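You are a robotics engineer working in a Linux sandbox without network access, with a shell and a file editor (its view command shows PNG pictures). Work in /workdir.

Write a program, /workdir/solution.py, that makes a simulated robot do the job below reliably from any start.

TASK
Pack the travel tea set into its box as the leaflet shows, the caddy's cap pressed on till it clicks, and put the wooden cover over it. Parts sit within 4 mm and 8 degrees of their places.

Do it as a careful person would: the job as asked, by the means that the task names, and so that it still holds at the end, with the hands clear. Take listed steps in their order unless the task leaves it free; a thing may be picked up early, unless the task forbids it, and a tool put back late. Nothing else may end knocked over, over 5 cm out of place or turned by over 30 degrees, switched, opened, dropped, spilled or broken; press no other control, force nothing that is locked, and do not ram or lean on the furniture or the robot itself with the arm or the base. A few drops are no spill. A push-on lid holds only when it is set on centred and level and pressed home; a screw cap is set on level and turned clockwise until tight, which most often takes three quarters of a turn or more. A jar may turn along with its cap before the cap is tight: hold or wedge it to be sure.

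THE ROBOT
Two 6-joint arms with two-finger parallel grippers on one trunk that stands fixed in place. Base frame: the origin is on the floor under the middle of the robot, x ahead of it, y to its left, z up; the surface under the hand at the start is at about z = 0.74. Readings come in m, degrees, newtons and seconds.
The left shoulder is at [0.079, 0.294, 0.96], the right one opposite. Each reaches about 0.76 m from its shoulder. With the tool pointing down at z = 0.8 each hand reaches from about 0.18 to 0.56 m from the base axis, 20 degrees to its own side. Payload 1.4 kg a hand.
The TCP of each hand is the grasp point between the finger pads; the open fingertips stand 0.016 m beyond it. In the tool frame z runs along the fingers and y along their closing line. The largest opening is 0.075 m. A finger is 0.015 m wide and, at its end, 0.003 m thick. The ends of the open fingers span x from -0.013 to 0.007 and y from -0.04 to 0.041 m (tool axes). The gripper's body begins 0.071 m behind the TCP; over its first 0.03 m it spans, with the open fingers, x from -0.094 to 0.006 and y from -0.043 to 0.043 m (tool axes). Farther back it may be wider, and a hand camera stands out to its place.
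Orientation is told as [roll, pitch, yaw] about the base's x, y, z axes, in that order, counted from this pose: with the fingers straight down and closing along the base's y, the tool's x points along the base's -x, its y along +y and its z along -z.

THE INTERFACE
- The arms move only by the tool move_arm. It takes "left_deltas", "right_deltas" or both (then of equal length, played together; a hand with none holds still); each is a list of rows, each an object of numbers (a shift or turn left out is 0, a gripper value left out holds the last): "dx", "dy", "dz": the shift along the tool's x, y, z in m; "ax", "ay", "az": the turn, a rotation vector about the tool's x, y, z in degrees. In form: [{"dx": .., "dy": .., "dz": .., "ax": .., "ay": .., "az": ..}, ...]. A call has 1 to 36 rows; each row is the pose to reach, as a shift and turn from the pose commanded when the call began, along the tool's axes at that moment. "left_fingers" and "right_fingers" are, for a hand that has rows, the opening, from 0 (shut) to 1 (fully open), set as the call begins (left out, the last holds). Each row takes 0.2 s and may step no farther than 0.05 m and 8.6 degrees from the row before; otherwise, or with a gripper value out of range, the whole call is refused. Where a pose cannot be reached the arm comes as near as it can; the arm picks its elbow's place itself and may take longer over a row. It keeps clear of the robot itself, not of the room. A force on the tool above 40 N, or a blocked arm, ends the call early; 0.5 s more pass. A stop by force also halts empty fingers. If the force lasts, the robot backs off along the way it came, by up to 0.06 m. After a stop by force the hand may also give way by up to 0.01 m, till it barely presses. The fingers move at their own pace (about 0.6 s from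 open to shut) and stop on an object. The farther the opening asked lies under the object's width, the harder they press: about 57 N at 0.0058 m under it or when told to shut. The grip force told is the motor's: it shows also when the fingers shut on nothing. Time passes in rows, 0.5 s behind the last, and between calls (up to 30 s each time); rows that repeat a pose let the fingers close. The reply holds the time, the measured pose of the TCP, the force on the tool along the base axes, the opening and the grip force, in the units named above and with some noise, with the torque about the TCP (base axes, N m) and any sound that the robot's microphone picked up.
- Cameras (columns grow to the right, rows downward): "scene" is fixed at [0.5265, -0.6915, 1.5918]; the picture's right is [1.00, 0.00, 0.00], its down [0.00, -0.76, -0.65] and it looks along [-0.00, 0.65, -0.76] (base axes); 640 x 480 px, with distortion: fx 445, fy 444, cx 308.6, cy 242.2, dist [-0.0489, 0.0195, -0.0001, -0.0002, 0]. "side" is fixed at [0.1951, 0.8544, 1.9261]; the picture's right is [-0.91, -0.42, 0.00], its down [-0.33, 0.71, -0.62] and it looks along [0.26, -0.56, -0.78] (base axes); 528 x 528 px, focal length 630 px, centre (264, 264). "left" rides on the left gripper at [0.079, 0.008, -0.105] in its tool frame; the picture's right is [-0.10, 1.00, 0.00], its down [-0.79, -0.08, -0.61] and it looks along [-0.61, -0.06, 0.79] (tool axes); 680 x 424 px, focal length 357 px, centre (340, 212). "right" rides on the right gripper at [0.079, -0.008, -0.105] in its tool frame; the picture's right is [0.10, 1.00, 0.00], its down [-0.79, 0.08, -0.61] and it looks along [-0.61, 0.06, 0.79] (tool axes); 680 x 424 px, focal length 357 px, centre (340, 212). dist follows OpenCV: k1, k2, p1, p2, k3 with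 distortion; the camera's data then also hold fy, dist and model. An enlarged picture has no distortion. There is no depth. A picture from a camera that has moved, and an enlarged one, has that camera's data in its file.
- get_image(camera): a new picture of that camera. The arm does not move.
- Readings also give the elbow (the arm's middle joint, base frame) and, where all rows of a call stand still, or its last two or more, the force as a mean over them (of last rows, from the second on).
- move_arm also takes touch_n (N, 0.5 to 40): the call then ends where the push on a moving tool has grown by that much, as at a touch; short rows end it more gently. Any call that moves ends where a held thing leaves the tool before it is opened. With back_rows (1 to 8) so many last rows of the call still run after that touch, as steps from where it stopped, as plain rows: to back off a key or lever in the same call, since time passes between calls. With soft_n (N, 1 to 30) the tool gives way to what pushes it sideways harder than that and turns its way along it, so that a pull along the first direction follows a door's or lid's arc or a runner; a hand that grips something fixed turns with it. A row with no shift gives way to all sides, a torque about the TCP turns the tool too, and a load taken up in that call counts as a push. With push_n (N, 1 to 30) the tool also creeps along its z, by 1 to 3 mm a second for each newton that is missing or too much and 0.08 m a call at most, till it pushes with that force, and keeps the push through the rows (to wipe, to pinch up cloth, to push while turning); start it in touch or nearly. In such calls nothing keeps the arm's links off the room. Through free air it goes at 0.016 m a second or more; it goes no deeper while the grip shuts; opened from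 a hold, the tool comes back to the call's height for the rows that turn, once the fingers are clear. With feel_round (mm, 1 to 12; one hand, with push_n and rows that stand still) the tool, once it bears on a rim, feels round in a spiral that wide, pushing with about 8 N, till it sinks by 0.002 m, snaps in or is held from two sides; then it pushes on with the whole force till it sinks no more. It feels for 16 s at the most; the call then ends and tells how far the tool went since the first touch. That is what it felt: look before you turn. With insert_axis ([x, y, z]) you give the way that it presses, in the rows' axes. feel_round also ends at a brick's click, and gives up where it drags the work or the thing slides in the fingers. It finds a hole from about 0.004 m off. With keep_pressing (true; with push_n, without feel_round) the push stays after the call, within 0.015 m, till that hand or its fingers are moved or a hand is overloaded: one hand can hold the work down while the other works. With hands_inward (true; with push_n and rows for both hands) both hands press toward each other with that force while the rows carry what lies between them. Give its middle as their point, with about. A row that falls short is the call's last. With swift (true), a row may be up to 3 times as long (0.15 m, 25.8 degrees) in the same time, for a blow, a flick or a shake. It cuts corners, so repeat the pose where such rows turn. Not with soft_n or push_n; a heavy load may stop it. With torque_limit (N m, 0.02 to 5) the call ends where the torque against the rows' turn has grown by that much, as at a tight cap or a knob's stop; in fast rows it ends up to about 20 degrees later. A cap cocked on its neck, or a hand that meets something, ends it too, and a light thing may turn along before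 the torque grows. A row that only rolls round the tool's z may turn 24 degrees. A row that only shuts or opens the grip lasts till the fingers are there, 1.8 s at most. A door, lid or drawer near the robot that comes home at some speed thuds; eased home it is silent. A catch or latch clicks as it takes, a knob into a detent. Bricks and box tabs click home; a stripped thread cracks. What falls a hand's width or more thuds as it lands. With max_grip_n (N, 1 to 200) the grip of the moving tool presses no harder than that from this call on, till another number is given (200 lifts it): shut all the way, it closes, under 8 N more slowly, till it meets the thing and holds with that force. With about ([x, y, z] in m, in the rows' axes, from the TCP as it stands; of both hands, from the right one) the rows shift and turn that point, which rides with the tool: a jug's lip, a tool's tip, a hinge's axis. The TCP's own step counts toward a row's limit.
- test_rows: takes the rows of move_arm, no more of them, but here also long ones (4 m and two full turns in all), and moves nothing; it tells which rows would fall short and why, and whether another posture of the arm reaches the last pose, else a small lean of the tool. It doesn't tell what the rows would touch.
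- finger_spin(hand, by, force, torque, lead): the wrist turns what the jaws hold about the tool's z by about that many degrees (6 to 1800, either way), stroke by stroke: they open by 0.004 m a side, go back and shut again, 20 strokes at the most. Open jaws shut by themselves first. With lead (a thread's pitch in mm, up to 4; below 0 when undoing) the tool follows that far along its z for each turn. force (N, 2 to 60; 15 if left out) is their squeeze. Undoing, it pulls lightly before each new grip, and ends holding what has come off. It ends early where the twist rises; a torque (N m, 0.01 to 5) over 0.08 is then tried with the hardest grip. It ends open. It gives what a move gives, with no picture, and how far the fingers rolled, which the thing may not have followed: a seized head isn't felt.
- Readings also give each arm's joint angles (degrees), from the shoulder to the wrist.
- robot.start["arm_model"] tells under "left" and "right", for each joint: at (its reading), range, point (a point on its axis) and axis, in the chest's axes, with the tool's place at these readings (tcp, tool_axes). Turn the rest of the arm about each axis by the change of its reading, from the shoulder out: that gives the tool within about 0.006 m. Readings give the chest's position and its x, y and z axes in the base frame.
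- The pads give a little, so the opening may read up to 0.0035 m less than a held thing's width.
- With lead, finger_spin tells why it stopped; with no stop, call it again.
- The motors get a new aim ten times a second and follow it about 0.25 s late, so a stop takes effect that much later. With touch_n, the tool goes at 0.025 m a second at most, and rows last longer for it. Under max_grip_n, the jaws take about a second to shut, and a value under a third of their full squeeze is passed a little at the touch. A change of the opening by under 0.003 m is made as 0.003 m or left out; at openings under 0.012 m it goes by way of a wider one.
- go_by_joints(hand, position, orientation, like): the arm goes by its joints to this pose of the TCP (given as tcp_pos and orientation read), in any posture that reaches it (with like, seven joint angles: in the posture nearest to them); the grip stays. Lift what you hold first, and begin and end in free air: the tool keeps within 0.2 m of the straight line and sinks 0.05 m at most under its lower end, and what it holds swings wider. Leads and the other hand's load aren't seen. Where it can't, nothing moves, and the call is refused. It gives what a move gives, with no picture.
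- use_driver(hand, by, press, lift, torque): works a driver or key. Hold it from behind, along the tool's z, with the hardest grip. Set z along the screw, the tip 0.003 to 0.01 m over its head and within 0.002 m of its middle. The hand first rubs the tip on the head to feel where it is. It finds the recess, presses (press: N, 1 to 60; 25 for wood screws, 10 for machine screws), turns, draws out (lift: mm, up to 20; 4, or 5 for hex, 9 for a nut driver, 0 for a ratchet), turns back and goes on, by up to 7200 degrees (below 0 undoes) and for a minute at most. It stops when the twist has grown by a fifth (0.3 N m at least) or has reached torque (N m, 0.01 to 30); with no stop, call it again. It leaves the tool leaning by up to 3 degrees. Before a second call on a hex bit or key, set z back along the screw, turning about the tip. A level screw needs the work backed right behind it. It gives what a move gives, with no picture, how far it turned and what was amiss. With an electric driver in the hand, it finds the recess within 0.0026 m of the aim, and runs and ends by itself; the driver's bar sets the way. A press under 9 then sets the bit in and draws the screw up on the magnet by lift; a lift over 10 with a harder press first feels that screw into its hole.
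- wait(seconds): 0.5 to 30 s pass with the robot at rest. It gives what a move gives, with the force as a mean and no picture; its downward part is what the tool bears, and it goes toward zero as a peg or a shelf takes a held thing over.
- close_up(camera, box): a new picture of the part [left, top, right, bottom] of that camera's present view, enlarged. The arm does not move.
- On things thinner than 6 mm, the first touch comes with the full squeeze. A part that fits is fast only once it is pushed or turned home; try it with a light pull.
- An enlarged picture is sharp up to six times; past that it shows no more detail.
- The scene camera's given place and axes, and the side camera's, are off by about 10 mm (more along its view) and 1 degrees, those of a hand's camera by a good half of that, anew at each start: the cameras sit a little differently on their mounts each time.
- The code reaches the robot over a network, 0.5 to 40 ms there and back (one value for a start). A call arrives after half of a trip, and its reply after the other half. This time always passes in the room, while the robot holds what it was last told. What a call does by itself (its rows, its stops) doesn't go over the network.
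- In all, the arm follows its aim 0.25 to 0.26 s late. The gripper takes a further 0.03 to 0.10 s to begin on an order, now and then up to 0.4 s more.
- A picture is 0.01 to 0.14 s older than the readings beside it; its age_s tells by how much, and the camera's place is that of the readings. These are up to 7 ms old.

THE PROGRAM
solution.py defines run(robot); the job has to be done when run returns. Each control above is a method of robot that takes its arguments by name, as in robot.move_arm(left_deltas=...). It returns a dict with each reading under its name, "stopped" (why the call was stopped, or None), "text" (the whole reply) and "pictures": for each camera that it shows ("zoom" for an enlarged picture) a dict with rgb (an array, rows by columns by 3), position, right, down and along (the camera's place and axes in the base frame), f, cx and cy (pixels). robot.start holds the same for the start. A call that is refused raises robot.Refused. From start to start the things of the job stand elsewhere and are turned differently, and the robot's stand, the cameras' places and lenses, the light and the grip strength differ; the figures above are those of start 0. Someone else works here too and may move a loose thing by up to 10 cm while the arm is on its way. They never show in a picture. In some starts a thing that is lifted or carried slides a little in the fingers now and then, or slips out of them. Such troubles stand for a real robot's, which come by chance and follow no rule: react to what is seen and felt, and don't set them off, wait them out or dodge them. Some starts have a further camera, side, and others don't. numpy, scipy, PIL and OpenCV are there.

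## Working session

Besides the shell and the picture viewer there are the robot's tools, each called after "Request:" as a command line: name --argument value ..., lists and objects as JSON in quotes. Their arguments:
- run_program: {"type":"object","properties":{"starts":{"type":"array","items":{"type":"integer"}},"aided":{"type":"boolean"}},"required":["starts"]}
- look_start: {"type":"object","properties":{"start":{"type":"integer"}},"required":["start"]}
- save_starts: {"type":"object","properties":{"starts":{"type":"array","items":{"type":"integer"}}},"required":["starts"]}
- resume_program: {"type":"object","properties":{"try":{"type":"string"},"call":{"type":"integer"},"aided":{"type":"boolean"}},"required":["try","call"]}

Start 0 reads:
t: 0.0
left_tcp_pos: [0.3381, 0.2036, 0.9636]
left_orientation: [-0.5, -0.2, 0.1]
left_force: [-0.1, 0.6, -0.4]
left_ft_torque: [-0.02, -0.03, 0.02]
left_width: 0.0752
left_grip_force: 0.1
left_joint angles: [16.4, 13.8, 0.0, 92.8, 73.0, 89.6, 16.5]
left_elbow: [0.1399, 0.2771, 1.216]
right_tcp_pos: [0.2819, -0.4335, 0.9991]
right_orientation: [-0.7, 0.1, -0.2]
right_force: [-0.4, 0.8, 0.7]
right_ft_torque: [-0.04, -0.01, -0.03]
right_width: 0.0752
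right_grip_force: 0.1
right_joint angles: [-26.3, 5.4, 0.0, 94.6, 79.8, 90.7, -26.1]
right_elbow: [0.1, -0.3201, 1.2231]
chest position: [-0.0001, 0.0, 0.96]
chest axes: [[1.0, 0.0, 0.0], [0.0, 1.0, 0.0], [0.0, 0.0, 1.0]]
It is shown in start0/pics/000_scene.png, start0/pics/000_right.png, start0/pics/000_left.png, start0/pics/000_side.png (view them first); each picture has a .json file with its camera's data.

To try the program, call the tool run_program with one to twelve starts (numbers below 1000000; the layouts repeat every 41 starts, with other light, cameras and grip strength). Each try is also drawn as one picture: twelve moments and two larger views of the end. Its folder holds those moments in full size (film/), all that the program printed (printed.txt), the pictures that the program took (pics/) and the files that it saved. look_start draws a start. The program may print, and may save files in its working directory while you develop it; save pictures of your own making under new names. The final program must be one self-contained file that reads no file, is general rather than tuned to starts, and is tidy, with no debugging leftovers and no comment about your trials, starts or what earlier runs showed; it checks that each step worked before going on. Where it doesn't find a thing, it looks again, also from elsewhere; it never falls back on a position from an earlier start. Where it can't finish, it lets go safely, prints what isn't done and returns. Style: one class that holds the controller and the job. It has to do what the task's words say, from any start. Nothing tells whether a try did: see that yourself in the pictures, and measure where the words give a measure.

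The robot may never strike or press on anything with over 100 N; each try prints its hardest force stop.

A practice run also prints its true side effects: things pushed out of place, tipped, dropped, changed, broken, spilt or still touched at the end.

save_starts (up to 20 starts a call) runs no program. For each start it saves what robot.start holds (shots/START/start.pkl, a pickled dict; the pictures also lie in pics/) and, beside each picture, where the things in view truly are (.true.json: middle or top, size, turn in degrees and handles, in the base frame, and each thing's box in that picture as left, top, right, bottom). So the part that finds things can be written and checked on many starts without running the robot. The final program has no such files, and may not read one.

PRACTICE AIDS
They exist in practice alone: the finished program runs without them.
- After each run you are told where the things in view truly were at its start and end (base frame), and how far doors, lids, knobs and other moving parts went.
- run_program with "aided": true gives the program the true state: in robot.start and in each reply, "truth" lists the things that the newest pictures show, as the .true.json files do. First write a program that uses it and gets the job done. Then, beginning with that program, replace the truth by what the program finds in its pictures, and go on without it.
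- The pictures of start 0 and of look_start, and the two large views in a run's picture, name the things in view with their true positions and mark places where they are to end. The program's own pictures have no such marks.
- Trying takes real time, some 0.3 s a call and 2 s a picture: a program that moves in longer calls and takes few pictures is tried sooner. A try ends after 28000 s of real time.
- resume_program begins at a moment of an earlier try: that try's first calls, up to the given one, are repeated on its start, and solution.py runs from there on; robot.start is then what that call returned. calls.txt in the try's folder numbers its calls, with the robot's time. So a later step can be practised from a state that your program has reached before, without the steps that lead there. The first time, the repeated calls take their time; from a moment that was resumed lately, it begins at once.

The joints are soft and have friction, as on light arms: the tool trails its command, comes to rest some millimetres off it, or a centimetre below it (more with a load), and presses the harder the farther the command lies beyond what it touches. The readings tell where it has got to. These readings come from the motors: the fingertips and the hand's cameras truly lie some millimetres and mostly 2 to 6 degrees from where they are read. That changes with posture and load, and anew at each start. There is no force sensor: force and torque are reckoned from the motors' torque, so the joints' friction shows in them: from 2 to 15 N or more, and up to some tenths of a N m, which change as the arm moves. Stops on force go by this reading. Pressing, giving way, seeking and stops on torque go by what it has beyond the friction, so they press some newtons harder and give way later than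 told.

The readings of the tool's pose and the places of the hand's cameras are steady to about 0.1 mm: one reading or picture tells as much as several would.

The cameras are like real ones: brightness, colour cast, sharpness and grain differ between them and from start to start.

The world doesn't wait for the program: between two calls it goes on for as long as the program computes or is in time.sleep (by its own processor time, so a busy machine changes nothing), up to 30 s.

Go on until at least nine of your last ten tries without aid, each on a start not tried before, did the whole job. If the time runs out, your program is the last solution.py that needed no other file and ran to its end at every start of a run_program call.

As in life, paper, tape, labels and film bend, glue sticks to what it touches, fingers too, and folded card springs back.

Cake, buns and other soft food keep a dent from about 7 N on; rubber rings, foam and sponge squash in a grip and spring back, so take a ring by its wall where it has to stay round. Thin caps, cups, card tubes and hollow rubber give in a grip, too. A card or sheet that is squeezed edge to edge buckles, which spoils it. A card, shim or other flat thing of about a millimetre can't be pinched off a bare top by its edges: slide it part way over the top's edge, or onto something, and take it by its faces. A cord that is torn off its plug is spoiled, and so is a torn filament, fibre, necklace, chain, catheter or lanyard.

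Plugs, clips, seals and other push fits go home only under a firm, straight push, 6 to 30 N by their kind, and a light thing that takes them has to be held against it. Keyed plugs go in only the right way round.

```bash
cd /workdir && ls -laR . | head -50 && for f in start0/pics/*.json; do echo $f; cat $f; echo; done; nproc; free -g; python3 -c "import numpy, scipy, cv2, PIL; print(numpy.__version__, scipy.__version__, cv2.__version__, PIL.__version__)"; python3 --version
```

```text
.:
total 16
drwxr-xr-x  4 agent agent 4096 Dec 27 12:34 .
drwxr-xr-x 22 root  root  4096 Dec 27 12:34 ..
drwxr-xr-x  2 agent agent 4096 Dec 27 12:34 pics
drwxr-xr-x  3 agent agent 4096 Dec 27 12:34 start0

./pics:
total 8
drwxr-xr-x 2 agent agent 4096 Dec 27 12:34 .
drwxr-xr-x 4 agent agent 4096 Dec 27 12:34 ..

./start0:
total 12
drwxr-xr-x 3 agent agent 4096 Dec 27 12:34 .
drwxr-xr-x 4 agent agent 4096 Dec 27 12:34 ..
drwxr-xr-x 2 agent agent 4096 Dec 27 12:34 pics

./start0/pics:
total 1620
drwxr-xr-x 2 agent agent   4096 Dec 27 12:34 .
drwxr-xr-x 3 agent agent   4096 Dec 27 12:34 ..
-rw-r--r-- 1 agent agent    199 Jan  1  1970 000_left.json
-rw-r--r-- 1 agent agent 373711 Jan  1  1970 000_left.png
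-rw-r--r-- 1 agent agent    198 Jan  1  1970 000_right.json
-rw-r--r-- 1 agent agent 325323 Jan  1  1970 000_right.png
-rw-r--r-- 1 agent agent    274 Jan  1  1970 000_scene.json
-rw-r--r-- 1 agent agent 482005 Jan  1  1970 000_scene.png
-rw-r--r-- 1 agent agent    199 Jan  1  1970 000_side.json
-rw-r--r-- 1 agent agent 443947 Jan  1  1970 000_side.png
start0/pics/000_left.json
{"position": [0.2581, 0.2123, 1.0686], "right": [0.0963, 0.9953, -0.008], "down": [0.7847, -0.0709, 0.6159], "along": [0.6124, -0.0655, -0.7878], "f": 356.6, "cx": 340.0, "cy": 212.0, "age_s": 0.093}
start0/pics/000_right.json
{"position": [0.2033, -0.4397, 1.1043], "right": [-0.094, 0.9955, -0.0113], "down": [0.7879, 0.0814, 0.6104], "along": [0.6086, 0.0484, -0.792], "f": 356.6, "cx": 340.0, "cy": 212.0, "age_s": 0.101}
start0/pics/000_scene.json
{"position": [0.5265, -0.6915, 1.5918], "right": [1.0, 0.0044, 0.0], "down": [0.0034, -0.7605, -0.6493], "along": [-0.0029, 0.6493, -0.7605], "f": 445.0, "cx": 308.6, "cy": 242.2, "fy": 444.0, "dist": [-0.0489, 0.0195, -0.0001, -0.0002, 0], "model": "radial", "age_s": 0.11}
start0/pics/000_side.json
{"position": [0.1951, 0.8544, 1.9261], "right": [-0.9062, -0.4228, 0.0], "down": [-0.3308, 0.7089, -0.6229], "along": [0.2634, -0.5645, -0.7823], "f": 629.8, "cx": 264.0, "cy": 264.0, "age_s": 0.093}
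2
               total        used        free      shared  buff/cache   available
Mem:               3           0           3           0           0           3
Swap:              0           0           0
2.3.5 1.16.1 4.12.0 12.3.0
Python 3.13.15
```

View /workdir/start0/pics/000_scene.png

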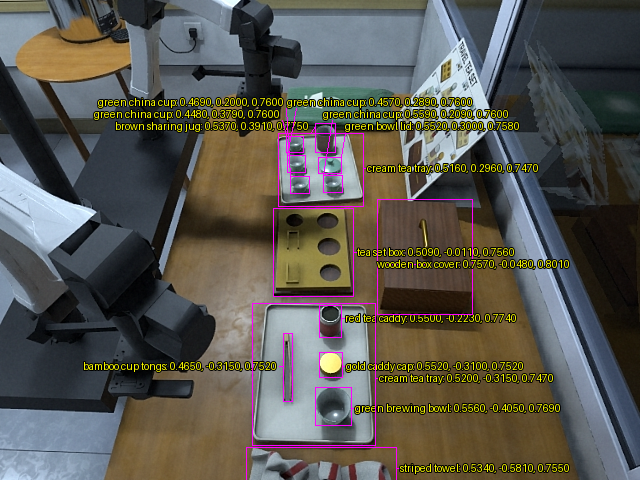

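View /workdir/start0/pics/000_right.png

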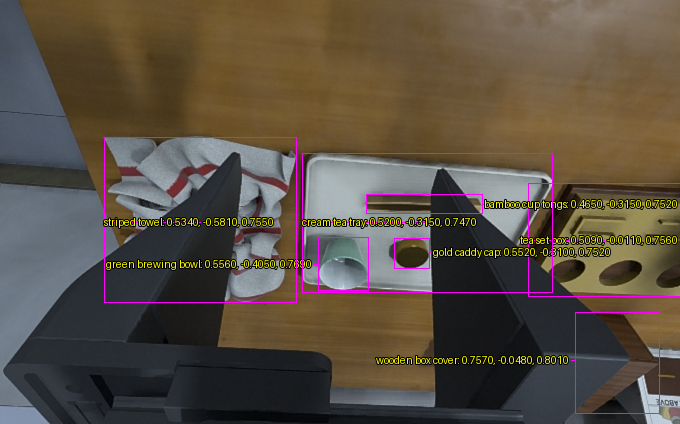

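View /workdir/start0/pics/000_left.png

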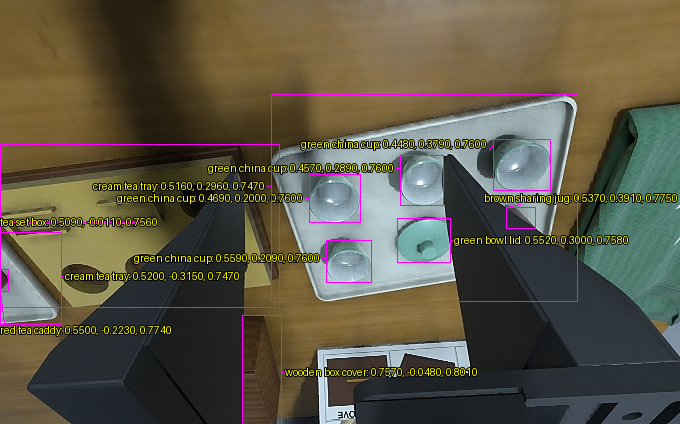

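View /workdir/start0/pics/000_side.png

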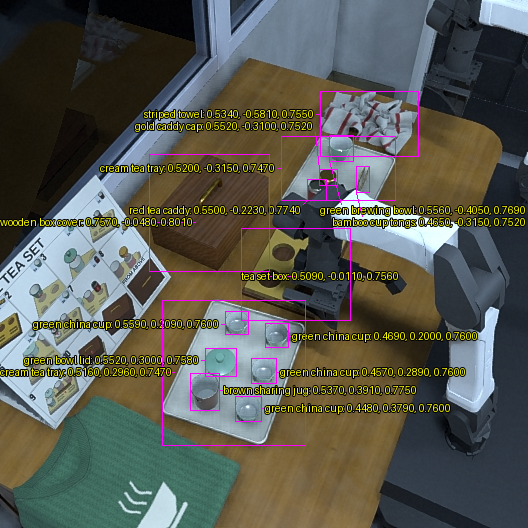

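Request:
save_starts --starts '[0,1,2,3,4,5,6,7,8,9,10,11,12,13,14,15,16,17,18,19]'

```text
shots/0: start.pkl, pics/000_scene.true.json, pics/000_right.true.json, pics/000_left.true.json, pics/000_side.true.json
shots/1: start.pkl, pics/000_scene.true.json, pics/000_right.true.json, pics/000_left.true.json, pics/000_side.true.json
shots/2: start.pkl, pics/000_scene.true.json, pics/000_right.true.json, pics/000_left.true.json, pics/000_side.true.json
shots/3: start.pkl, pics/000_scene.true.json, pics/000_right.true.json, pics/000_left.true.json, pics/000_side.true.json
shots/4: start.pkl, pics/000_scene.true.json, pics/000_right.true.json, pics/000_left.true.json, pics/000_side.true.json
shots/5: start.pkl, pics/000_scene.true.json, pics/000_right.true.json, pics/000_left.true.json, pics/000_side.true.json
shots/6: start.pkl, pics/000_scene.true.json, pics/000_right.true.json, pics/000_left.true.json, pics/000_side.true.json
shots/7: start.pkl, pics/000_scene.true.json, pics/000_right.true.json, pics/000_left.true.json, pics/000_side.true.json
shots/8: start.pkl, pics/000_scene.true.json, pics/000_right.true.json, pics/000_left.true.json, pics/000_side.true.json
shots/9: start.pkl, pics/000_scene.true.json, pics/000_right.true.json, pics/000_left.true.json, pics/000_side.true.json
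shots/10: start.pkl, pics/000_scene.true.json, pics/000_right.true.json, pics/000_left.true.json, pics/000_side.true.json
shots/11: start.pkl, pics/000_scene.true.json, pics/000_right.true.json, pics/000_left.true.json, pics/000_side.true.json
shots/12: start.pkl, pics/000_scene.true.json, pics/000_right.true.json, pics/000_left.true.json, pics/000_side.true.json
shots/13: start.pkl, pics/000_scene.true.json, pics/000_right.true.json, pics/000_left.true.json, pics/000_side.true.json
shots/14: start.pkl, pics/000_scene.true.json, pics/000_right.true.json, pics/000_left.true.json, pics/000_side.true.json
shots/15: start.pkl, pics/000_scene.true.json, pics/000_right.true.json, pics/000_left.true.json, pics/000_side.true.json
shots/16: start.pkl, pics/000_scene.true.json, pics/000_right.true.json, pics/000_left.true.json, pics/000_side.true.json
shots/17: start.pkl, pics/000_scene.true.json, pics/000_right.true.json, pics/000_left.true.json, pics/000_side.true.json
shots/18: start.pkl, pics/000_scene.true.json, pics/000_right.true.json, pics/000_left.true.json, pics/000_side.true.json
shots/19: start.pkl, pics/000_scene.true.json, pics/000_right.true.json, pics/000_left.true.json, pics/000_side.true.json
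```

```bash
cd /workdir && ls -R shots/0 shots/1; cat shots/0/pics/000_scene.true.json; echo; python3 -c "
import pickle
s=pickle.load(open('shots/0/start.pkl','rb'))
for k,v in s.items():
    if k=='pictures':
        for c,p in v.items(): print(c,{a:(b.shape if a=='rgb' else b) for a,b in p.items()})
    else: print(k,repr(v))
"
```

```text
shots/0:
pics
start.pkl

shots/0/pics:
000_left.json
000_left.png
000_left.true.json
000_right.json
000_right.png
000_right.true.json
000_scene.json
000_scene.png
000_scene.true.json
000_side.json
000_side.png
000_side.true.json

shots/1:
pics
start.pkl

shots/1/pics:
000_left.json
000_left.png
000_left.true.json
000_right.json
000_right.png
000_right.true.json
000_scene.json
000_scene.png
000_scene.true.json
000_side.json
000_side.png
000_side.true.json
{"time_s": 0.0, "things": [{"name": "tea set box", "centre": [0.509, -0.011, 0.756], "size": [0.258, 0.18, 0.033], "yaw": -88.0, "tilt": 0, "foot_top_z": [0.74, 0.773], "box": [273, 208, 353, 296]}, {"name": "green brewing bowl", "centre": [0.556, -0.405, 0.769], "size": [0.064, 0.064, 0.05], "yaw": 0.0, "tilt": 0, "foot_top_z": [0.744, 0.794], "box": [315, 387, 351, 425]}, {"name": "green bowl lid", "centre": [0.552, 0.3, 0.758], "size": [0.066, 0.066, 0.028], "yaw": 7.0, "tilt": 0, "foot_top_z": [0.744, 0.772], "box": [318, 157, 341, 173]}, {"name": "brown sharing jug", "centre": [0.537, 0.391, 0.775], "size": [0.064, 0.056, 0.062], "yaw": -83.0, "tilt": 0, "foot_top_z": [0.744, 0.806], "box": [315, 123, 335, 152]}, {"name": "green china cup", "centre": [0.559, 0.209, 0.76], "size": [0.05, 0.05, 0.032], "yaw": 7.0, "tilt": 0, "foot_top_z": [0.744, 0.776], "box": [323, 175, 342, 192]}, {"name": "green china cup", "centre": [0.448, 0.379, 0.76], "size": [0.05, 0.05, 0.032], "yaw":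 7.0, "tilt": 0, "foot_top_z": [0.744, 0.776], "box": [286, 136, 303, 152]}, {"name": "green china cup", "centre": [0.457, 0.289, 0.76], "size": [0.05, 0.05, 0.032], "yaw": 7.0, "tilt": 0, "foot_top_z": [0.744, 0.776], "box": [287, 155, 305, 172]}, {"name": "green china cup", "centre": [0.469, 0.2, 0.76], "size": [0.05, 0.05, 0.032], "yaw": 7.0, "tilt": 0, "foot_top_z": [0.744, 0.776], "box": [290, 176, 309, 193]}, {"name": "red tea caddy", "centre": [0.55, -0.223, 0.774], "size": [0.046, 0.046, 0.06], "yaw": 0.0, "tilt": 0, "foot_top_z": [0.744, 0.804], "box": [319, 305, 341, 337]}, {"name": "bamboo cup tongs", "centre": [0.465, -0.315, 0.752], "size": [0.14, 0.017, 0.016], "yaw": -86.0, "tilt": 0, "foot_top_z": [0.744, 0.76], "box": [283, 333, 292, 401]}, {"name": "wooden box cover", "centre": [0.757, -0.048, 0.801], "size": [0.258, 0.18, 0.121], "yaw": -93.0, "tilt": 0, "foot_top_z": [0.74, 0.861], "handles": [[0.757, -0.048, 0.853]], "box": [377, 199, 472, 314]}, {"name": "gold caddy cap", "centre": [0.552, -0.31, 0.752], "size": [0.046, 0.046, 0.016], "yaw": 0.0, "tilt": 0, "foot_top_z": [0.744, 0.76], "box": [319, 352, 342, 377]}, {"name": "cream tea tray", "centre": [0.516, 0.296, 0.747], "size": [0.29, 0.22, 0.014], "yaw": -83.0, "tilt": 0, "foot_top_z": [0.74, 0.754], "box": [278, 133, 363, 206]}, {"name": "cream tea tray", "centre": [0.52, -0.315, 0.747], "size": [0.29, 0.22, 0.014], "yaw": -90.0, "tilt": 0, "foot_top_z": [0.74, 0.754], "box": [252, 303, 375, 445]}, {"name": "striped towel", "centre": [0.534, -0.581, 0.755], "corners": [[0.414, -0.473, 0.753], [0.416, -0.686, 0.741], [0.668, -0.673, 0.744], [0.645, -0.493, 0.742]], "top_z": 0.786, "own_corners": [[0.664, -0.546, 0.741], [0.413, -0.479, 0.741], [0.416, -0.686, 0.741], [0.668, -0.673, 0.744]], "lies_open":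 0.34, "box": [246, 447, 396, 495]}]}
stopped None
text 't: 0.0\nleft_tcp_pos: [0.3381, 0.2036, 0.9636]\nleft_orientation: [-0.5, -0.2, 0.1]\nleft_force: [-0.1, 0.6, -0.4]\nleft_ft_torque: [-0.02, -0.03, 0.02]\nleft_width: 0.0752\nleft_grip_force: 0.1\nleft_joint angles: [16.4, 13.8, 0.0, 92.8, 73.0, 89.6, 16.5]\nleft_elbow: [0.1399, 0.2771, 1.216]\nright_tcp_pos: [0.2819, -0.4335, 0.9991]\nright_orientation: [-0.7, 0.1, -0.2]\nright_force: [-0.4, 0.8, 0.7]\nright_ft_torque: [-0.04, -0.01, -0.03]\nright_width: 0.0752\nright_grip_force: 0.1\nright_joint angles: [-26.3, 5.4, 0.0, 94.6, 79.8, 90.7, -26.1]\nright_elbow: [0.1, -0.3201, 1.2231]\nchest position: [-0.0001, 0.0, 0.96]\nchest axes: [[1.0, 0.0, 0.0], [0.0, 1.0, 0.0], [0.0, 0.0, 1.0]]'
t 0.0
left_tcp_pos [0.3381, 0.2036, 0.9636]
left_orientation [-0.5, -0.2, 0.1]
left_force [-0.1, 0.6, -0.4]
left_ft_torque [-0.02, -0.03, 0.02]
left_width 0.0752
left_grip_force 0.1
left_joint angles [16.4, 13.8, 0.0, 92.8, 73.0, 89.6, 16.5]
left_elbow [0.1399, 0.2771, 1.216]
right_tcp_pos [0.2819, -0.4335, 0.9991]
right_orientation [-0.7, 0.1, -0.2]
right_force [-0.4, 0.8, 0.7]
right_ft_torque [-0.04, -0.01, -0.03]
right_width 0.0752
right_grip_force 0.1
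right_joint angles [-26.3, 5.4, 0.0, 94.6, 79.8, 90.7, -26.1]
right_elbow [0.1, -0.3201, 1.2231]
chest position [-0.0001, 0.0, 0.96]
chest axes [[1.0, 0.0, 0.0], [0.0, 1.0, 0.0], [0.0, 0.0, 1.0]]
scene {'position': array([ 0.5265, -0.6915,  1.5918]), 'right': array([1.    , 0.0044, 0.    ]), 'down': array([ 0.0034, -0.7605, -0.6493]), 'along': array([-0.0029,  0.6493, -0.7605]), 'f': 445.0, 'cx': 308.6, 'cy': 242.2, 'fy': 444.0, 'dist': array([-0.0489,  0.0195, -0.0001, -0.0002,  0.    ]), 'model': 'radial', 'age_s': 0.11, 'rgb': (480, 640, 3)}
right {'position': array([ 0.2033, -0.4397,  1.1043]), 'right': array([-0.094 ,  0.9955, -0.0113]), 'down': array([0.7879, 0.0814, 0.6104]), 'along': array([ 0.6086,  0.0484, -0.792 ]), 'f': 356.6, 'cx': 340.0, 'cy': 212.0, 'age_s': 0.101, 'rgb': (424, 680, 3)}
left {'position': array([0.2581, 0.2123, 1.0686]), 'right': array([ 0.0963,  0.9953, -0.008 ]), 'down': array([ 0.7847, -0.0709,  0.6159]), 'along': array([ 0.6124, -0.0655, -0.7878]), 'f': 356.6, 'cx': 340.0, 'cy': 212.0, 'age_s': 0.093, 'rgb': (424, 680, 3)}
side {'position': array([0.1951, 0.8544, 1.9261]), 'right': array([-0.9062, -0.4228,  0.    ]), 'down': array([-0.3308,  0.7089, -0.6229]), 'along': array([ 0.2634, -0.5645, -0.7823]), 'f': 629.8, 'cx': 264.0, 'cy': 264.0, 'age_s': 0.093, 'rgb': (528, 528, 3)}
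arm_model {'left': {'at': [16.42, 13.78, 0.0, 92.84, 73.03, 89.55, 16.49], 'range': [[-148.0, 173.0], [-88.0, 118.0], [0.0, 0.0], [2.0, 175.0], [-88.0, 88.0], [2.0, 178.0], [-118.0, 118.0]], 'point': [[0.06, 0.3, -0.0409], [0.0792, 0.2943, 0.0], [0.0792, 0.2943, 0.0], [0.1395, 0.2765, 0.2564], [0.3812, 0.2053, 0.2438], [0.4195, 0.1941, 0.1701], [0.3817, 0.2049, 0.1345]], 'axis': [[0.0, 0.0, -1.0], [0.2827, 0.9592, 0.0], [0.0, 0.0, 0.0], [0.2827, 0.9592, 0.0], [0.2827, 0.9592, 0.0], [0.9592, -0.2827, 0.0061], [-0.0036, 0.0093, 1.0]], 'slides': [False, False, False, False, False, False, False], 'tcp': [0.3382, 0.2036, 0.0034], 'tool_axes': [[-1.0, -0.0012, -0.0036], [-0.0012, 1.0, -0.0093], [0.0036, -0.0093, -1.0]]}, 'right': {'at': [-26.29, 5.4, 0.0, 94.59, 79.77, 90.7, -26.1], 'range': [[-148.0, 173.0], [-88.0, 118.0], [0.0, 0.0], [2.0, 175.0], [-88.0, 88.0], [2.0, 178.0], [-118.0, 118.0]], 'point': [[0.06, -0.3, -0.0409], [0.0779, -0.3088, 0.0], [0.0779, -0.3088, 0.0], [0.1002, -0.3198, 0.2628], [0.3259, -0.4313, 0.2794], [0.3616, -0.449, 0.2056], [0.3261, -0.4319, 0.1701]], 'axis': [[0.0, 0.0, 1.0], [0.4429, 0.8966, 0.0], [0.0, 0.0, 0.0], [0.4429, 0.8966, 0.0], [0.4429, 0.8966, 0.0], [-0.8966, 0.4429, -0.0042], [-0.0016, -0.0128, -0.9999]], 'slides': [False, False, False, False, False, False, False], 'tcp': [0.2819, -0.4334, 0.0392], 'tool_axes': [[-1.0, 0.0033, 0.0016], [0.0033, 0.9999, -0.0128], [-0.0016, -0.0128, -0.9999]]}}
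```

Request:
save_starts --starts '[20,21,22,23,24,25,26,27,28,29,30,31,32,33,34,35,36,37,38,39]'

```text
shots/20: start.pkl, pics/000_scene.true.json, pics/000_right.true.json, pics/000_left.true.json, pics/000_side.true.json
shots/21: start.pkl, pics/000_scene.true.json, pics/000_right.true.json, pics/000_left.true.json, pics/000_side.true.json
shots/22: start.pkl, pics/000_scene.true.json, pics/000_right.true.json, pics/000_left.true.json, pics/000_side.true.json
shots/23: start.pkl, pics/000_scene.true.json, pics/000_right.true.json, pics/000_left.true.json, pics/000_side.true.json
shots/24: start.pkl, pics/000_scene.true.json, pics/000_right.true.json, pics/000_left.true.json, pics/000_side.true.json
shots/25: start.pkl, pics/000_scene.true.json, pics/000_right.true.json, pics/000_left.true.json, pics/000_side.true.json
shots/26: start.pkl, pics/000_scene.true.json, pics/000_right.true.json, pics/000_left.true.json, pics/000_side.true.json
shots/27: start.pkl, pics/000_scene.true.json, pics/000_right.true.json, pics/000_left.true.json, pics/000_side.true.json
shots/28: start.pkl, pics/000_scene.true.json, pics/000_right.true.json, pics/000_left.true.json, pics/000_side.true.json
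shots/29: start.pkl, pics/000_scene.true.json, pics/000_right.true.json, pics/000_left.true.json, pics/000_side.true.json
shots/30: start.pkl, pics/000_scene.true.json, pics/000_right.true.json, pics/000_left.true.json, pics/000_side.true.json
shots/31: start.pkl, pics/000_scene.true.json, pics/000_right.true.json, pics/000_left.true.json, pics/000_side.true.json
shots/32: start.pkl, pics/000_scene.true.json, pics/000_right.true.json, pics/000_left.true.json, pics/000_side.true.json
shots/33: start.pkl, pics/000_scene.true.json, pics/000_right.true.json, pics/000_left.true.json, pics/000_side.true.json
shots/34: start.pkl, pics/000_scene.true.json, pics/000_right.true.json, pics/000_left.true.json, pics/000_side.true.json
shots/35: start.pkl, pics/000_scene.true.json, pics/000_right.true.json, pics/000_left.true.json, pics/000_side.true.json
shots/36: start.pkl, pics/000_scene.true.json, pics/000_right.true.json, pics/000_left.true.json, pics/000_side.true.json
shots/37: start.pkl, pics/000_scene.true.json, pics/000_right.true.json, pics/000_left.true.json, pics/000_side.true.json
shots/38: start.pkl, pics/000_scene.true.json, pics/000_right.true.json, pics/000_left.true.json, pics/000_side.true.json
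shots/39: start.pkl, pics/000_scene.true.json, pics/000_right.true.json, pics/000_left.true.json, pics/000_side.true.json
```

```bash
cd /workdir && mkdir -p tools view && cat > tools/mont.py <<'E'
import sys, numpy as np
from PIL import Image, ImageDraw
def mont(files,out,cols=3,scale=1.0,labels=None,crop=None):
    ims=[Image.open(f).convert('RGB') if isinstance(f,str) else Image.fromarray(f) for f in files]
    if crop: ims=[i.crop(crop) for i in ims]
    w=int(max(i.width for i in ims)*scale);h=int(max(i.height for i in ims)*scale)
    rows=(len(ims)+cols-1)//cols
    M=Image.new('RGB',(w*cols,h*rows))
    for k,i in enumerate(ims):
        i=i.resize((int(i.width*scale),int(i.height*scale)),Image.LANCZOS)
        ImageDraw.Draw(i).text((3,3),labels[k] if labels else (files[k][-30:] if isinstance(files[k],str) else str(k)),fill=(255,255,0))
        M.paste(i,(w*(k%cols),h*(k//cols)))
    M.save(out)
if __name__=='__main__':
    mont(sys.argv[4:],sys.argv[1],int(sys.argv[2]),float(sys.argv[3]))
E
python3 tools/mont.py view/m.png 3 1 shots/{1,2,3,4,5,6,7,8,9}/pics/000_scene.png
python3 - <<'E'
import json,pickle
for s in range(40):
    T={}
    st=pickle.load(open(f'shots/{s}/start.pkl','rb'))
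    th=json.load(open(f'shots/{s}/pics/000_scene.true.json'))['things']
    print(s,list(st['pictures']), st['pictures']['scene']['position'], st['left_tcp_pos'],st['right_tcp_pos'], st['chest position'])
    if s<8:
      for t in th:
        print('   ',t['name'],t['centre'],t.get('size'),t.get('yaw'))
E
```

```text
0 ['scene', 'right', 'left', 'side'] [ 0.5265 -0.6915  1.5918] [0.3381, 0.2036, 0.9636] [0.2819, -0.4335, 0.9991] [-0.0001, 0.0, 0.96]
    tea set box [0.509, -0.011, 0.756] [0.258, 0.18, 0.033] -88.0
    green brewing bowl [0.556, -0.405, 0.769] [0.064, 0.064, 0.05] 0.0
    green bowl lid [0.552, 0.3, 0.758] [0.066, 0.066, 0.028] 7.0
    brown sharing jug [0.537, 0.391, 0.775] [0.064, 0.056, 0.062] -83.0
    green china cup [0.559, 0.209, 0.76] [0.05, 0.05, 0.032] 7.0
    green china cup [0.448, 0.379, 0.76] [0.05, 0.05, 0.032] 7.0
    green china cup [0.457, 0.289, 0.76] [0.05, 0.05, 0.032] 7.0
    green china cup [0.469, 0.2, 0.76] [0.05, 0.05, 0.032] 7.0
    red tea caddy [0.55, -0.223, 0.774] [0.046, 0.046, 0.06] 0.0
    bamboo cup tongs [0.465, -0.315, 0.752] [0.14, 0.017, 0.016] -86.0
    wooden box cover [0.757, -0.048, 0.801] [0.258, 0.18, 0.121] -93.0
    gold caddy cap [0.552, -0.31, 0.752] [0.046, 0.046, 0.016] 0.0
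    cream tea tray [0.516, 0.296, 0.747] [0.29, 0.22, 0.014] -83.0
    cream tea tray [0.52, -0.315, 0.747] [0.29, 0.22, 0.014] -90.0
    striped towel [0.534, -0.581, 0.755] None None
1 ['scene', 'right', 'left', 'side'] [0.408  0.576  1.6804] [0.2709, 0.4509, 1.021] [0.2996, -0.1452, 0.9636] [-0.0, 0.0, 0.9598]
    tea set box [0.47, -0.106, 0.756] [0.258, 0.18, 0.033] -88.0
    green brewing bowl [0.506, -0.505, 0.769] [0.064, 0.064, 0.05] 0.0
    green bowl lid [0.501, 0.215, 0.758] [0.066, 0.066, 0.028] 5.0
    brown sharing jug [0.488, 0.306, 0.775] [0.064, 0.056, 0.062] -85.0
    green china cup [0.506, 0.123, 0.76] [0.05, 0.05, 0.032] 5.0
    green china cup [0.399, 0.295, 0.76] [0.05, 0.05, 0.032] 5.0
    green china cup [0.405, 0.206, 0.76] [0.05, 0.05, 0.032] 5.0
    green china cup [0.416, 0.116, 0.76] [0.05, 0.05, 0.032] 5.0
    red tea caddy [0.5, -0.323, 0.774] [0.046, 0.046, 0.06] 0.0
    bamboo cup tongs [0.415, -0.415, 0.752] [0.14, 0.017, 0.016] -86.0
    wooden box cover [0.702, -0.109, 0.801] [0.258, 0.18, 0.121] -81.0
    gold caddy cap [0.502, -0.41, 0.752] [0.046, 0.046, 0.016] 0.0
    green t-shirt [0.523, 0.518, 0.746] None None
    cream tea tray [0.47, -0.415, 0.747] [0.29, 0.22, 0.014] -90.0
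    cream tea tray [0.465, 0.211, 0.747] [0.29, 0.22, 0.014] -85.0
2 ['scene', 'right', 'left', 'side'] [0.301  0.6076 1.6626] [0.258, 0.4715, 1.0073] [0.2951, -0.1516, 1.028] [0.0001, 0.0001, 0.96]
    tea set box [0.511, -0.063, 0.756] [0.258, 0.18, 0.033] -90.0
    green brewing bowl [0.556, -0.455, 0.769] [0.064, 0.064, 0.05] 0.0
    green bowl lid [0.556, 0.245, 0.758] [0.066, 0.066, 0.028] 0.0
    brown sharing jug [0.552, 0.337, 0.775] [0.064, 0.056, 0.062] -90.0
    green china cup [0.552, 0.153, 0.76] [0.05, 0.05, 0.032] 0.0
    green china cup [0.462, 0.335, 0.76] [0.05, 0.05, 0.032] 0.0
    green china cup [0.46, 0.245, 0.76] [0.05, 0.05, 0.032] 0.0
    green china cup [0.462, 0.155, 0.76] [0.05, 0.05, 0.032] 0.0
    red tea caddy [0.55, -0.273, 0.774] [0.046, 0.046, 0.06] 0.0
    bamboo cup tongs [0.465, -0.365, 0.752] [0.14, 0.017, 0.016] -86.0
    wooden box cover [0.748, -0.054, 0.801] [0.258, 0.18, 0.121] -95.0
    gold caddy cap [0.552, -0.36, 0.752] [0.046, 0.046, 0.016] 0.0
    green t-shirt [0.573, 0.568, 0.746] None None
    cream tea tray [0.52, -0.365, 0.747] [0.29, 0.22, 0.014] -90.0
    cream tea tray [0.52, 0.245, 0.747] [0.29, 0.22, 0.014] -90.0
3 ['scene', 'right', 'left', 'side'] [0.0307 0.7677 1.4925] [0.3622, 0.3053, 0.9628] [0.2964, -0.4071, 0.9616] [-0.0, 0.0, 0.96]
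    tea set box [0.46, 0.04, 0.756] [0.258, 0.18, 0.033] -90.0
    green brewing bowl [0.511, -0.344, 0.769] [0.064, 0.064, 0.05] 0.0
    green bowl lid [0.507, 0.334, 0.758] [0.066, 0.066, 0.028] 2.0
    brown sharing jug [0.5, 0.426, 0.775] [0.064, 0.056, 0.062] -88.0
    green china cup [0.506, 0.242, 0.76] [0.05, 0.05, 0.032] 2.0
    green china cup [0.41, 0.421, 0.76] [0.05, 0.05, 0.032] 2.0
    green china cup [0.411, 0.331, 0.76] [0.05, 0.05, 0.032] 2.0
    green china cup [0.415, 0.241, 0.76] [0.05, 0.05, 0.032] 2.0
    red tea caddy [0.505, -0.162, 0.774] [0.046, 0.046, 0.06] 0.0
    bamboo cup tongs [0.42, -0.254, 0.752] [0.14, 0.017, 0.016] -86.0
    wooden box cover [0.67, 0.04, 0.801] [0.258, 0.18, 0.121] -90.0
    gold caddy cap [0.507, -0.249, 0.752] [0.046, 0.046, 0.016] 0.0
    cream tea tray [0.471, 0.333, 0.747] [0.29, 0.22, 0.014] -88.0
    striped towel [0.484, -0.531, 0.755] None None
    cream tea tray [0.475, -0.254, 0.747] [0.29, 0.22, 0.014] -90.0
4 ['scene', 'right', 'left', 'side'] [ 0.5267 -0.8675  1.4024] [0.2911, 0.1665, 1.0241] [0.3027, -0.1378, 0.9959] [0.0, 0.0001, 0.96]
    tea set box [0.467, -0.051, 0.756] [0.258, 0.18, 0.033] -93.0
    green brewing bowl [0.506, -0.455, 0.769] [0.064, 0.064, 0.05] 0.0
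    green bowl lid [0.506, 0.256, 0.758] [0.066, 0.066, 0.028] 5.0
    brown sharing jug [0.494, 0.347, 0.775] [0.064, 0.056, 0.062] -85.0
    green china cup [0.51, 0.164, 0.76] [0.05, 0.05, 0.032] 5.0
    green china cup [0.404, 0.337, 0.76] [0.05, 0.05, 0.032] 5.0
    green china cup [0.41, 0.248, 0.76] [0.05, 0.05, 0.032] 5.0
    green china cup [0.42, 0.158, 0.76] [0.05, 0.05, 0.032] 5.0
    red tea caddy [0.5, -0.273, 0.774] [0.046, 0.046, 0.06] 0.0
    bamboo cup tongs [0.415, -0.365, 0.752] [0.14, 0.017, 0.016] -86.0
    wooden box cover [0.703, -0.062, 0.801] [0.258, 0.18, 0.121] -95.0
    gold caddy cap [0.502, -0.36, 0.752] [0.046, 0.046, 0.016] 0.0
    cream tea tray [0.47, 0.253, 0.747] [0.29, 0.22, 0.014] -85.0
    cream tea tray [0.47, -0.365, 0.747] [0.29, 0.22, 0.014] -90.0
5 ['scene', 'right', 'left', 'side'] [ 0.5849 -0.9292  1.8666] [0.3511, 0.1795, 0.964] [0.3161, -0.1053, 0.9638] [-0.0, -0.0, 0.9601]
    tea set box [0.46, -0.06, 0.756] [0.258, 0.18, 0.033] -90.0
    green brewing bowl [0.509, -0.442, 0.769] [0.064, 0.064, 0.05] 0.0
    green bowl lid [0.506, 0.245, 0.758] [0.066, 0.066, 0.028] 0.0
    brown sharing jug [0.502, 0.337, 0.775] [0.064, 0.056, 0.062] -90.0
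    green china cup [0.502, 0.153, 0.76] [0.05, 0.05, 0.032] 0.0
    green china cup [0.412, 0.335, 0.76] [0.05, 0.05, 0.032] 0.0
    green china cup [0.41, 0.245, 0.76] [0.05, 0.05, 0.032] 0.0
    green china cup [0.412, 0.155, 0.76] [0.05, 0.05, 0.032] 0.0
    red tea caddy [0.503, -0.26, 0.774] [0.046, 0.046, 0.06] 0.0
    bamboo cup tongs [0.418, -0.352, 0.752] [0.14, 0.017, 0.016] -86.0
    wooden box cover [0.703, -0.083, 0.801] [0.258, 0.18, 0.121] -83.0
    gold caddy cap [0.505, -0.347, 0.752] [0.046, 0.046, 0.016] 0.0
    cream tea tray [0.47, 0.245, 0.747] [0.29, 0.22, 0.014] -90.0
    cream tea tray [0.473, -0.352, 0.747] [0.29, 0.22, 0.014] -90.0
6 ['scene', 'right', 'left', 'side'] [0.1137 0.7844 1.4627] [0.374, 0.1951, 0.9635] [0.3214, -0.0949, 0.964] [0.0, 0.0001, 0.96]
    tea set box [0.46, -0.01, 0.756] [0.258, 0.18, 0.033] -90.0
    green brewing bowl [0.51, -0.396, 0.769] [0.064, 0.064, 0.05] 3.0
    green bowl lid [0.506, 0.295, 0.758] [0.066, 0.066, 0.028] 0.0
    brown sharing jug [0.502, 0.387, 0.775] [0.064, 0.056, 0.062] -90.0
    green china cup [0.502, 0.203, 0.76] [0.05, 0.05, 0.032] 0.0
    green china cup [0.412, 0.385, 0.76] [0.05, 0.05, 0.032] 0.0
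    green china cup [0.41, 0.295, 0.76] [0.05, 0.05, 0.032] 0.0
    green china cup [0.412, 0.205, 0.76] [0.05, 0.05, 0.032] 0.0
    red tea caddy [0.495, -0.214, 0.774] [0.046, 0.046, 0.06] 3.0
    bamboo cup tongs [0.415, -0.31, 0.752] [0.14, 0.017, 0.016] -83.0
    wooden box cover [0.673, 0.002, 0.801] [0.258, 0.18, 0.121] -91.0
    gold caddy cap [0.502, -0.301, 0.752] [0.046, 0.046, 0.016] 3.0
    cream tea tray [0.47, 0.295, 0.747] [0.29, 0.22, 0.014] -90.0
    cream tea tray [0.47, -0.307, 0.747] [0.29, 0.22, 0.014] -87.0
7 ['scene', 'right', 'left', 'side'] [0.2946 0.5983 1.6404] [0.2739, 0.4504, 0.9619] [0.2937, -0.1586, 1.0201] [0.0001, 0.0001, 0.96]
    tea set box [0.508, -0.112, 0.756] [0.258, 0.18, 0.033] -89.0
    green brewing bowl [0.553, -0.508, 0.769] [0.064, 0.064, 0.05] -1.0
    green bowl lid [0.555, 0.198, 0.758] [0.066, 0.066, 0.028] 4.0
    brown sharing jug [0.545, 0.289, 0.775] [0.064, 0.056, 0.062] -86.0
    green china cup [0.556, 0.106, 0.76] [0.05, 0.05, 0.032] 4.0
    green china cup [0.455, 0.282, 0.76] [0.05, 0.05, 0.032] 4.0
    green china cup [0.459, 0.192, 0.76] [0.05, 0.05, 0.032] 4.0
    green china cup [0.466, 0.102, 0.76] [0.05, 0.05, 0.032] 4.0
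    red tea caddy [0.55, -0.326, 0.774] [0.046, 0.046, 0.06] -1.0
    bamboo cup tongs [0.463, -0.416, 0.752] [0.14, 0.017, 0.016] -87.0
    wooden box cover [0.74, -0.111, 0.801] [0.258, 0.18, 0.121] -97.0
    gold caddy cap [0.55, -0.413, 0.752] [0.046, 0.046, 0.016] -1.0
    green t-shirt [0.573, 0.518, 0.746] None None
    cream tea tray [0.519, 0.196, 0.747] [0.29, 0.22, 0.014] -86.0
    cream tea tray [0.518, -0.418, 0.747] [0.29, 0.22, 0.014] -91.0
8 ['scene', 'right', 'left', 'side'] [0.3241 0.5788 1.6616] [0.2737, 0.4485, 1.0214] [0.3627, -0.2119, 0.9632] [0.0001, 0.0, 0.96]
9 ['scene', 'right', 'left', 'side'] [ 0.774  -0.6174  1.6009] [0.3166, 0.2392, 0.9608] [0.2869, -0.4257, 1.0023] [0.0001, 0.0001, 0.9599]
10 ['scene', 'right', 'left', 'side'] [0.577  0.5583 1.6888] [0.3036, 0.1416, 1.0192] [0.3344, -0.2069, 0.9632] [0.0001, 0.0002, 0.9599]
11 ['scene', 'right', 'left', 'side'] [0.5493 0.911  1.8308] [0.2844, 0.4286, 0.9607] [0.325, -0.2212, 0.9938] [0.0001, 0.0, 0.9598]
12 ['scene', 'right', 'left', 'side'] [ 0.2624 -0.6811  1.5578] [0.3253, 0.2277, 1.0064] [0.2632, -0.0823, 1.0228] [0.0, 0.0001, 0.9602]
13 ['scene', 'right', 'left', 'side'] [0.3453 0.7959 1.4644] [0.3052, 0.1315, 0.9637] [0.3018, -0.1383, 0.9636] [-0.0001, 0.0, 0.96]
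14 ['scene', 'right', 'left', 'side'] [ 0.7508 -0.6794  1.5501] [0.2961, 0.1509, 1.0165] [0.3212, -0.094, 0.9641] [-0.0, 0.0, 0.9602]
15 ['scene', 'right', 'left', 'side'] [-0.5389  0.9091  1.8974] [0.321, 0.0975, 0.9637] [0.3412, -0.2529, 0.9637] [-0.0, 0.0001, 0.96]
16 ['scene', 'right', 'left', 'side'] [0.1694 0.7563 1.4323] [0.3439, 0.1966, 0.9641] [0.3016, -0.1441, 1.0239] [0.0, 0.0001, 0.9598]
17 ['scene', 'right', 'left', 'side'] [-0.5496  1.0412  1.7781] [0.3207, 0.091, 0.9634] [0.3307, -0.2146, 0.9836] [-0.0, -0.0, 0.9601]
18 ['scene', 'right', 'left', 'side'] [ 0.5881 -0.8218  1.542 ] [0.2728, 0.4481, 0.9618] [0.3, -0.1461, 0.9956] [0.0002, 0.0001, 0.9602]
19 ['scene', 'right', 'left', 'side'] [ 0.6968 -1.1589  1.6373] [0.3191, 0.0947, 0.9642] [0.3525, -0.1765, 0.9635] [-0.0, -0.0001, 0.9599]
20 ['scene', 'right', 'left', 'side'] [ 0.5529 -0.7747  1.4763] [0.2422, 0.4867, 0.9967] [0.3191, -0.0944, 0.9636] [0.0, 0.0001, 0.96]
21 ['scene', 'right', 'left', 'side'] [0.4373 0.7736 1.5531] [0.3029, 0.1318, 0.9982] [0.3093, -0.1233, 0.9639] [-0.0001, 0.0, 0.96]
22 ['scene', 'right', 'left', 'side'] [0.584  0.6613 1.6315] [0.3022, 0.1403, 0.9968] [0.319, -0.1006, 0.9641] [-0.0, -0.0001, 0.9601]
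23 ['scene', 'right', 'left', 'side'] [0.8092 1.0265 1.7785] [0.3509, 0.1807, 0.9629] [0.2824, -0.43, 0.9599] [-0.0, 0.0001, 0.9599]
24 ['scene', 'right', 'left', 'side'] [0.6163 0.6564 1.6041] [0.3042, 0.1362, 0.9637] [0.3435, -0.1943, 0.9637] [0.0, 0.0001, 0.96]
25 ['scene', 'right', 'left', 'side'] [0.5139 0.7712 1.583 ] [0.3216, 0.2262, 0.9638] [0.2567, -0.0896, 1.0222] [-0.0, 0.0, 0.96]
26 ['scene', 'right', 'left', 'side'] [ 0.8265 -1.0297  1.5798] [0.3193, 0.2314, 0.9629] [0.27, -0.0401, 0.9644] [-0.0, 0.0001, 0.9598]
27 ['scene', 'right', 'left', 'side'] [0.1205 0.5626 1.6547] [0.3385, 0.2047, 0.9634] [0.2854, -0.429, 1.0101] [-0.0, 0.0001, 0.96]
28 ['scene', 'right', 'left', 'side'] [-0.2155  1.3452  1.7522] [0.3002, 0.144, 1.0179] [0.2683, -0.4515, 0.9614] [-0.0001, 0.0001, 0.9598]
29 ['scene', 'right', 'left', 'side'] [ 0.6164 -0.8317  1.4482] [0.3396, 0.2009, 0.9636] [0.309, -0.1277, 0.9945] [-0.0001, -0.0001, 0.96]
30 ['scene', 'right', 'left', 'side'] [0.3799 0.7781 1.5015] [0.2567, 0.4668, 1.0142] [0.2999, -0.1442, 1.0205] [-0.0, -0.0, 0.96]
31 ['scene', 'right', 'left', 'side'] [ 0.0579 -0.3295  1.7344] [0.3389, 0.3134, 0.9626] [0.2986, -0.3996, 0.9606] [-0.0001, 0.0001, 0.96]
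32 ['scene', 'right', 'left', 'side'] [0.2356 0.7534 1.593 ] [0.2185, 0.5068, 0.9978] [0.2944, -0.4115, 0.9607] [0.0002, 0.0, 0.9601]
33 ['scene', 'right', 'left', 'side'] [ 0.8546 -0.7703  1.4149] [0.24, 0.4877, 1.0304] [0.2811, -0.4351, 1.0076] [0.0, 0.0001, 0.9601]
34 ['scene', 'right', 'left', 'side'] [0.8125 1.0496 1.706 ] [0.3122, 0.116, 0.964] [0.2502, -0.1057, 1.0173] [0.0001, 0.0002, 0.96]
35 ['scene', 'right', 'left', 'side'] [0.322  0.7447 1.5482] [0.2555, 0.474, 0.9877] [0.3187, -0.1017, 0.9636] [0.0, 0.0001, 0.9601]
36 ['scene', 'right', 'left', 'side'] [ 0.4309 -0.7182  1.4899] [0.3014, 0.2538, 0.9631] [0.266, -0.0606, 0.9634] [0.0001, -0.0001, 0.96]
37 ['scene', 'right', 'left', 'side'] [0.3657 0.4983 1.6985] [0.2901, 0.4215, 0.9605] [0.2857, -0.1718, 1.0178] [0.0001, 0.0002, 0.96]
38 ['scene', 'right', 'left', 'side'] [0.6204 0.6662 1.607 ] [0.3045, 0.1345, 1.0108] [0.2663, -0.4567, 0.9626] [-0.0002, 0.0001, 0.9599]
39 ['scene', 'right', 'left', 'side'] [-0.1151  0.7299  1.3936] [0.2863, 0.2705, 1.0171] [0.2676, -0.0567, 0.9637] [-0.0, 0.0002, 0.9601]
```

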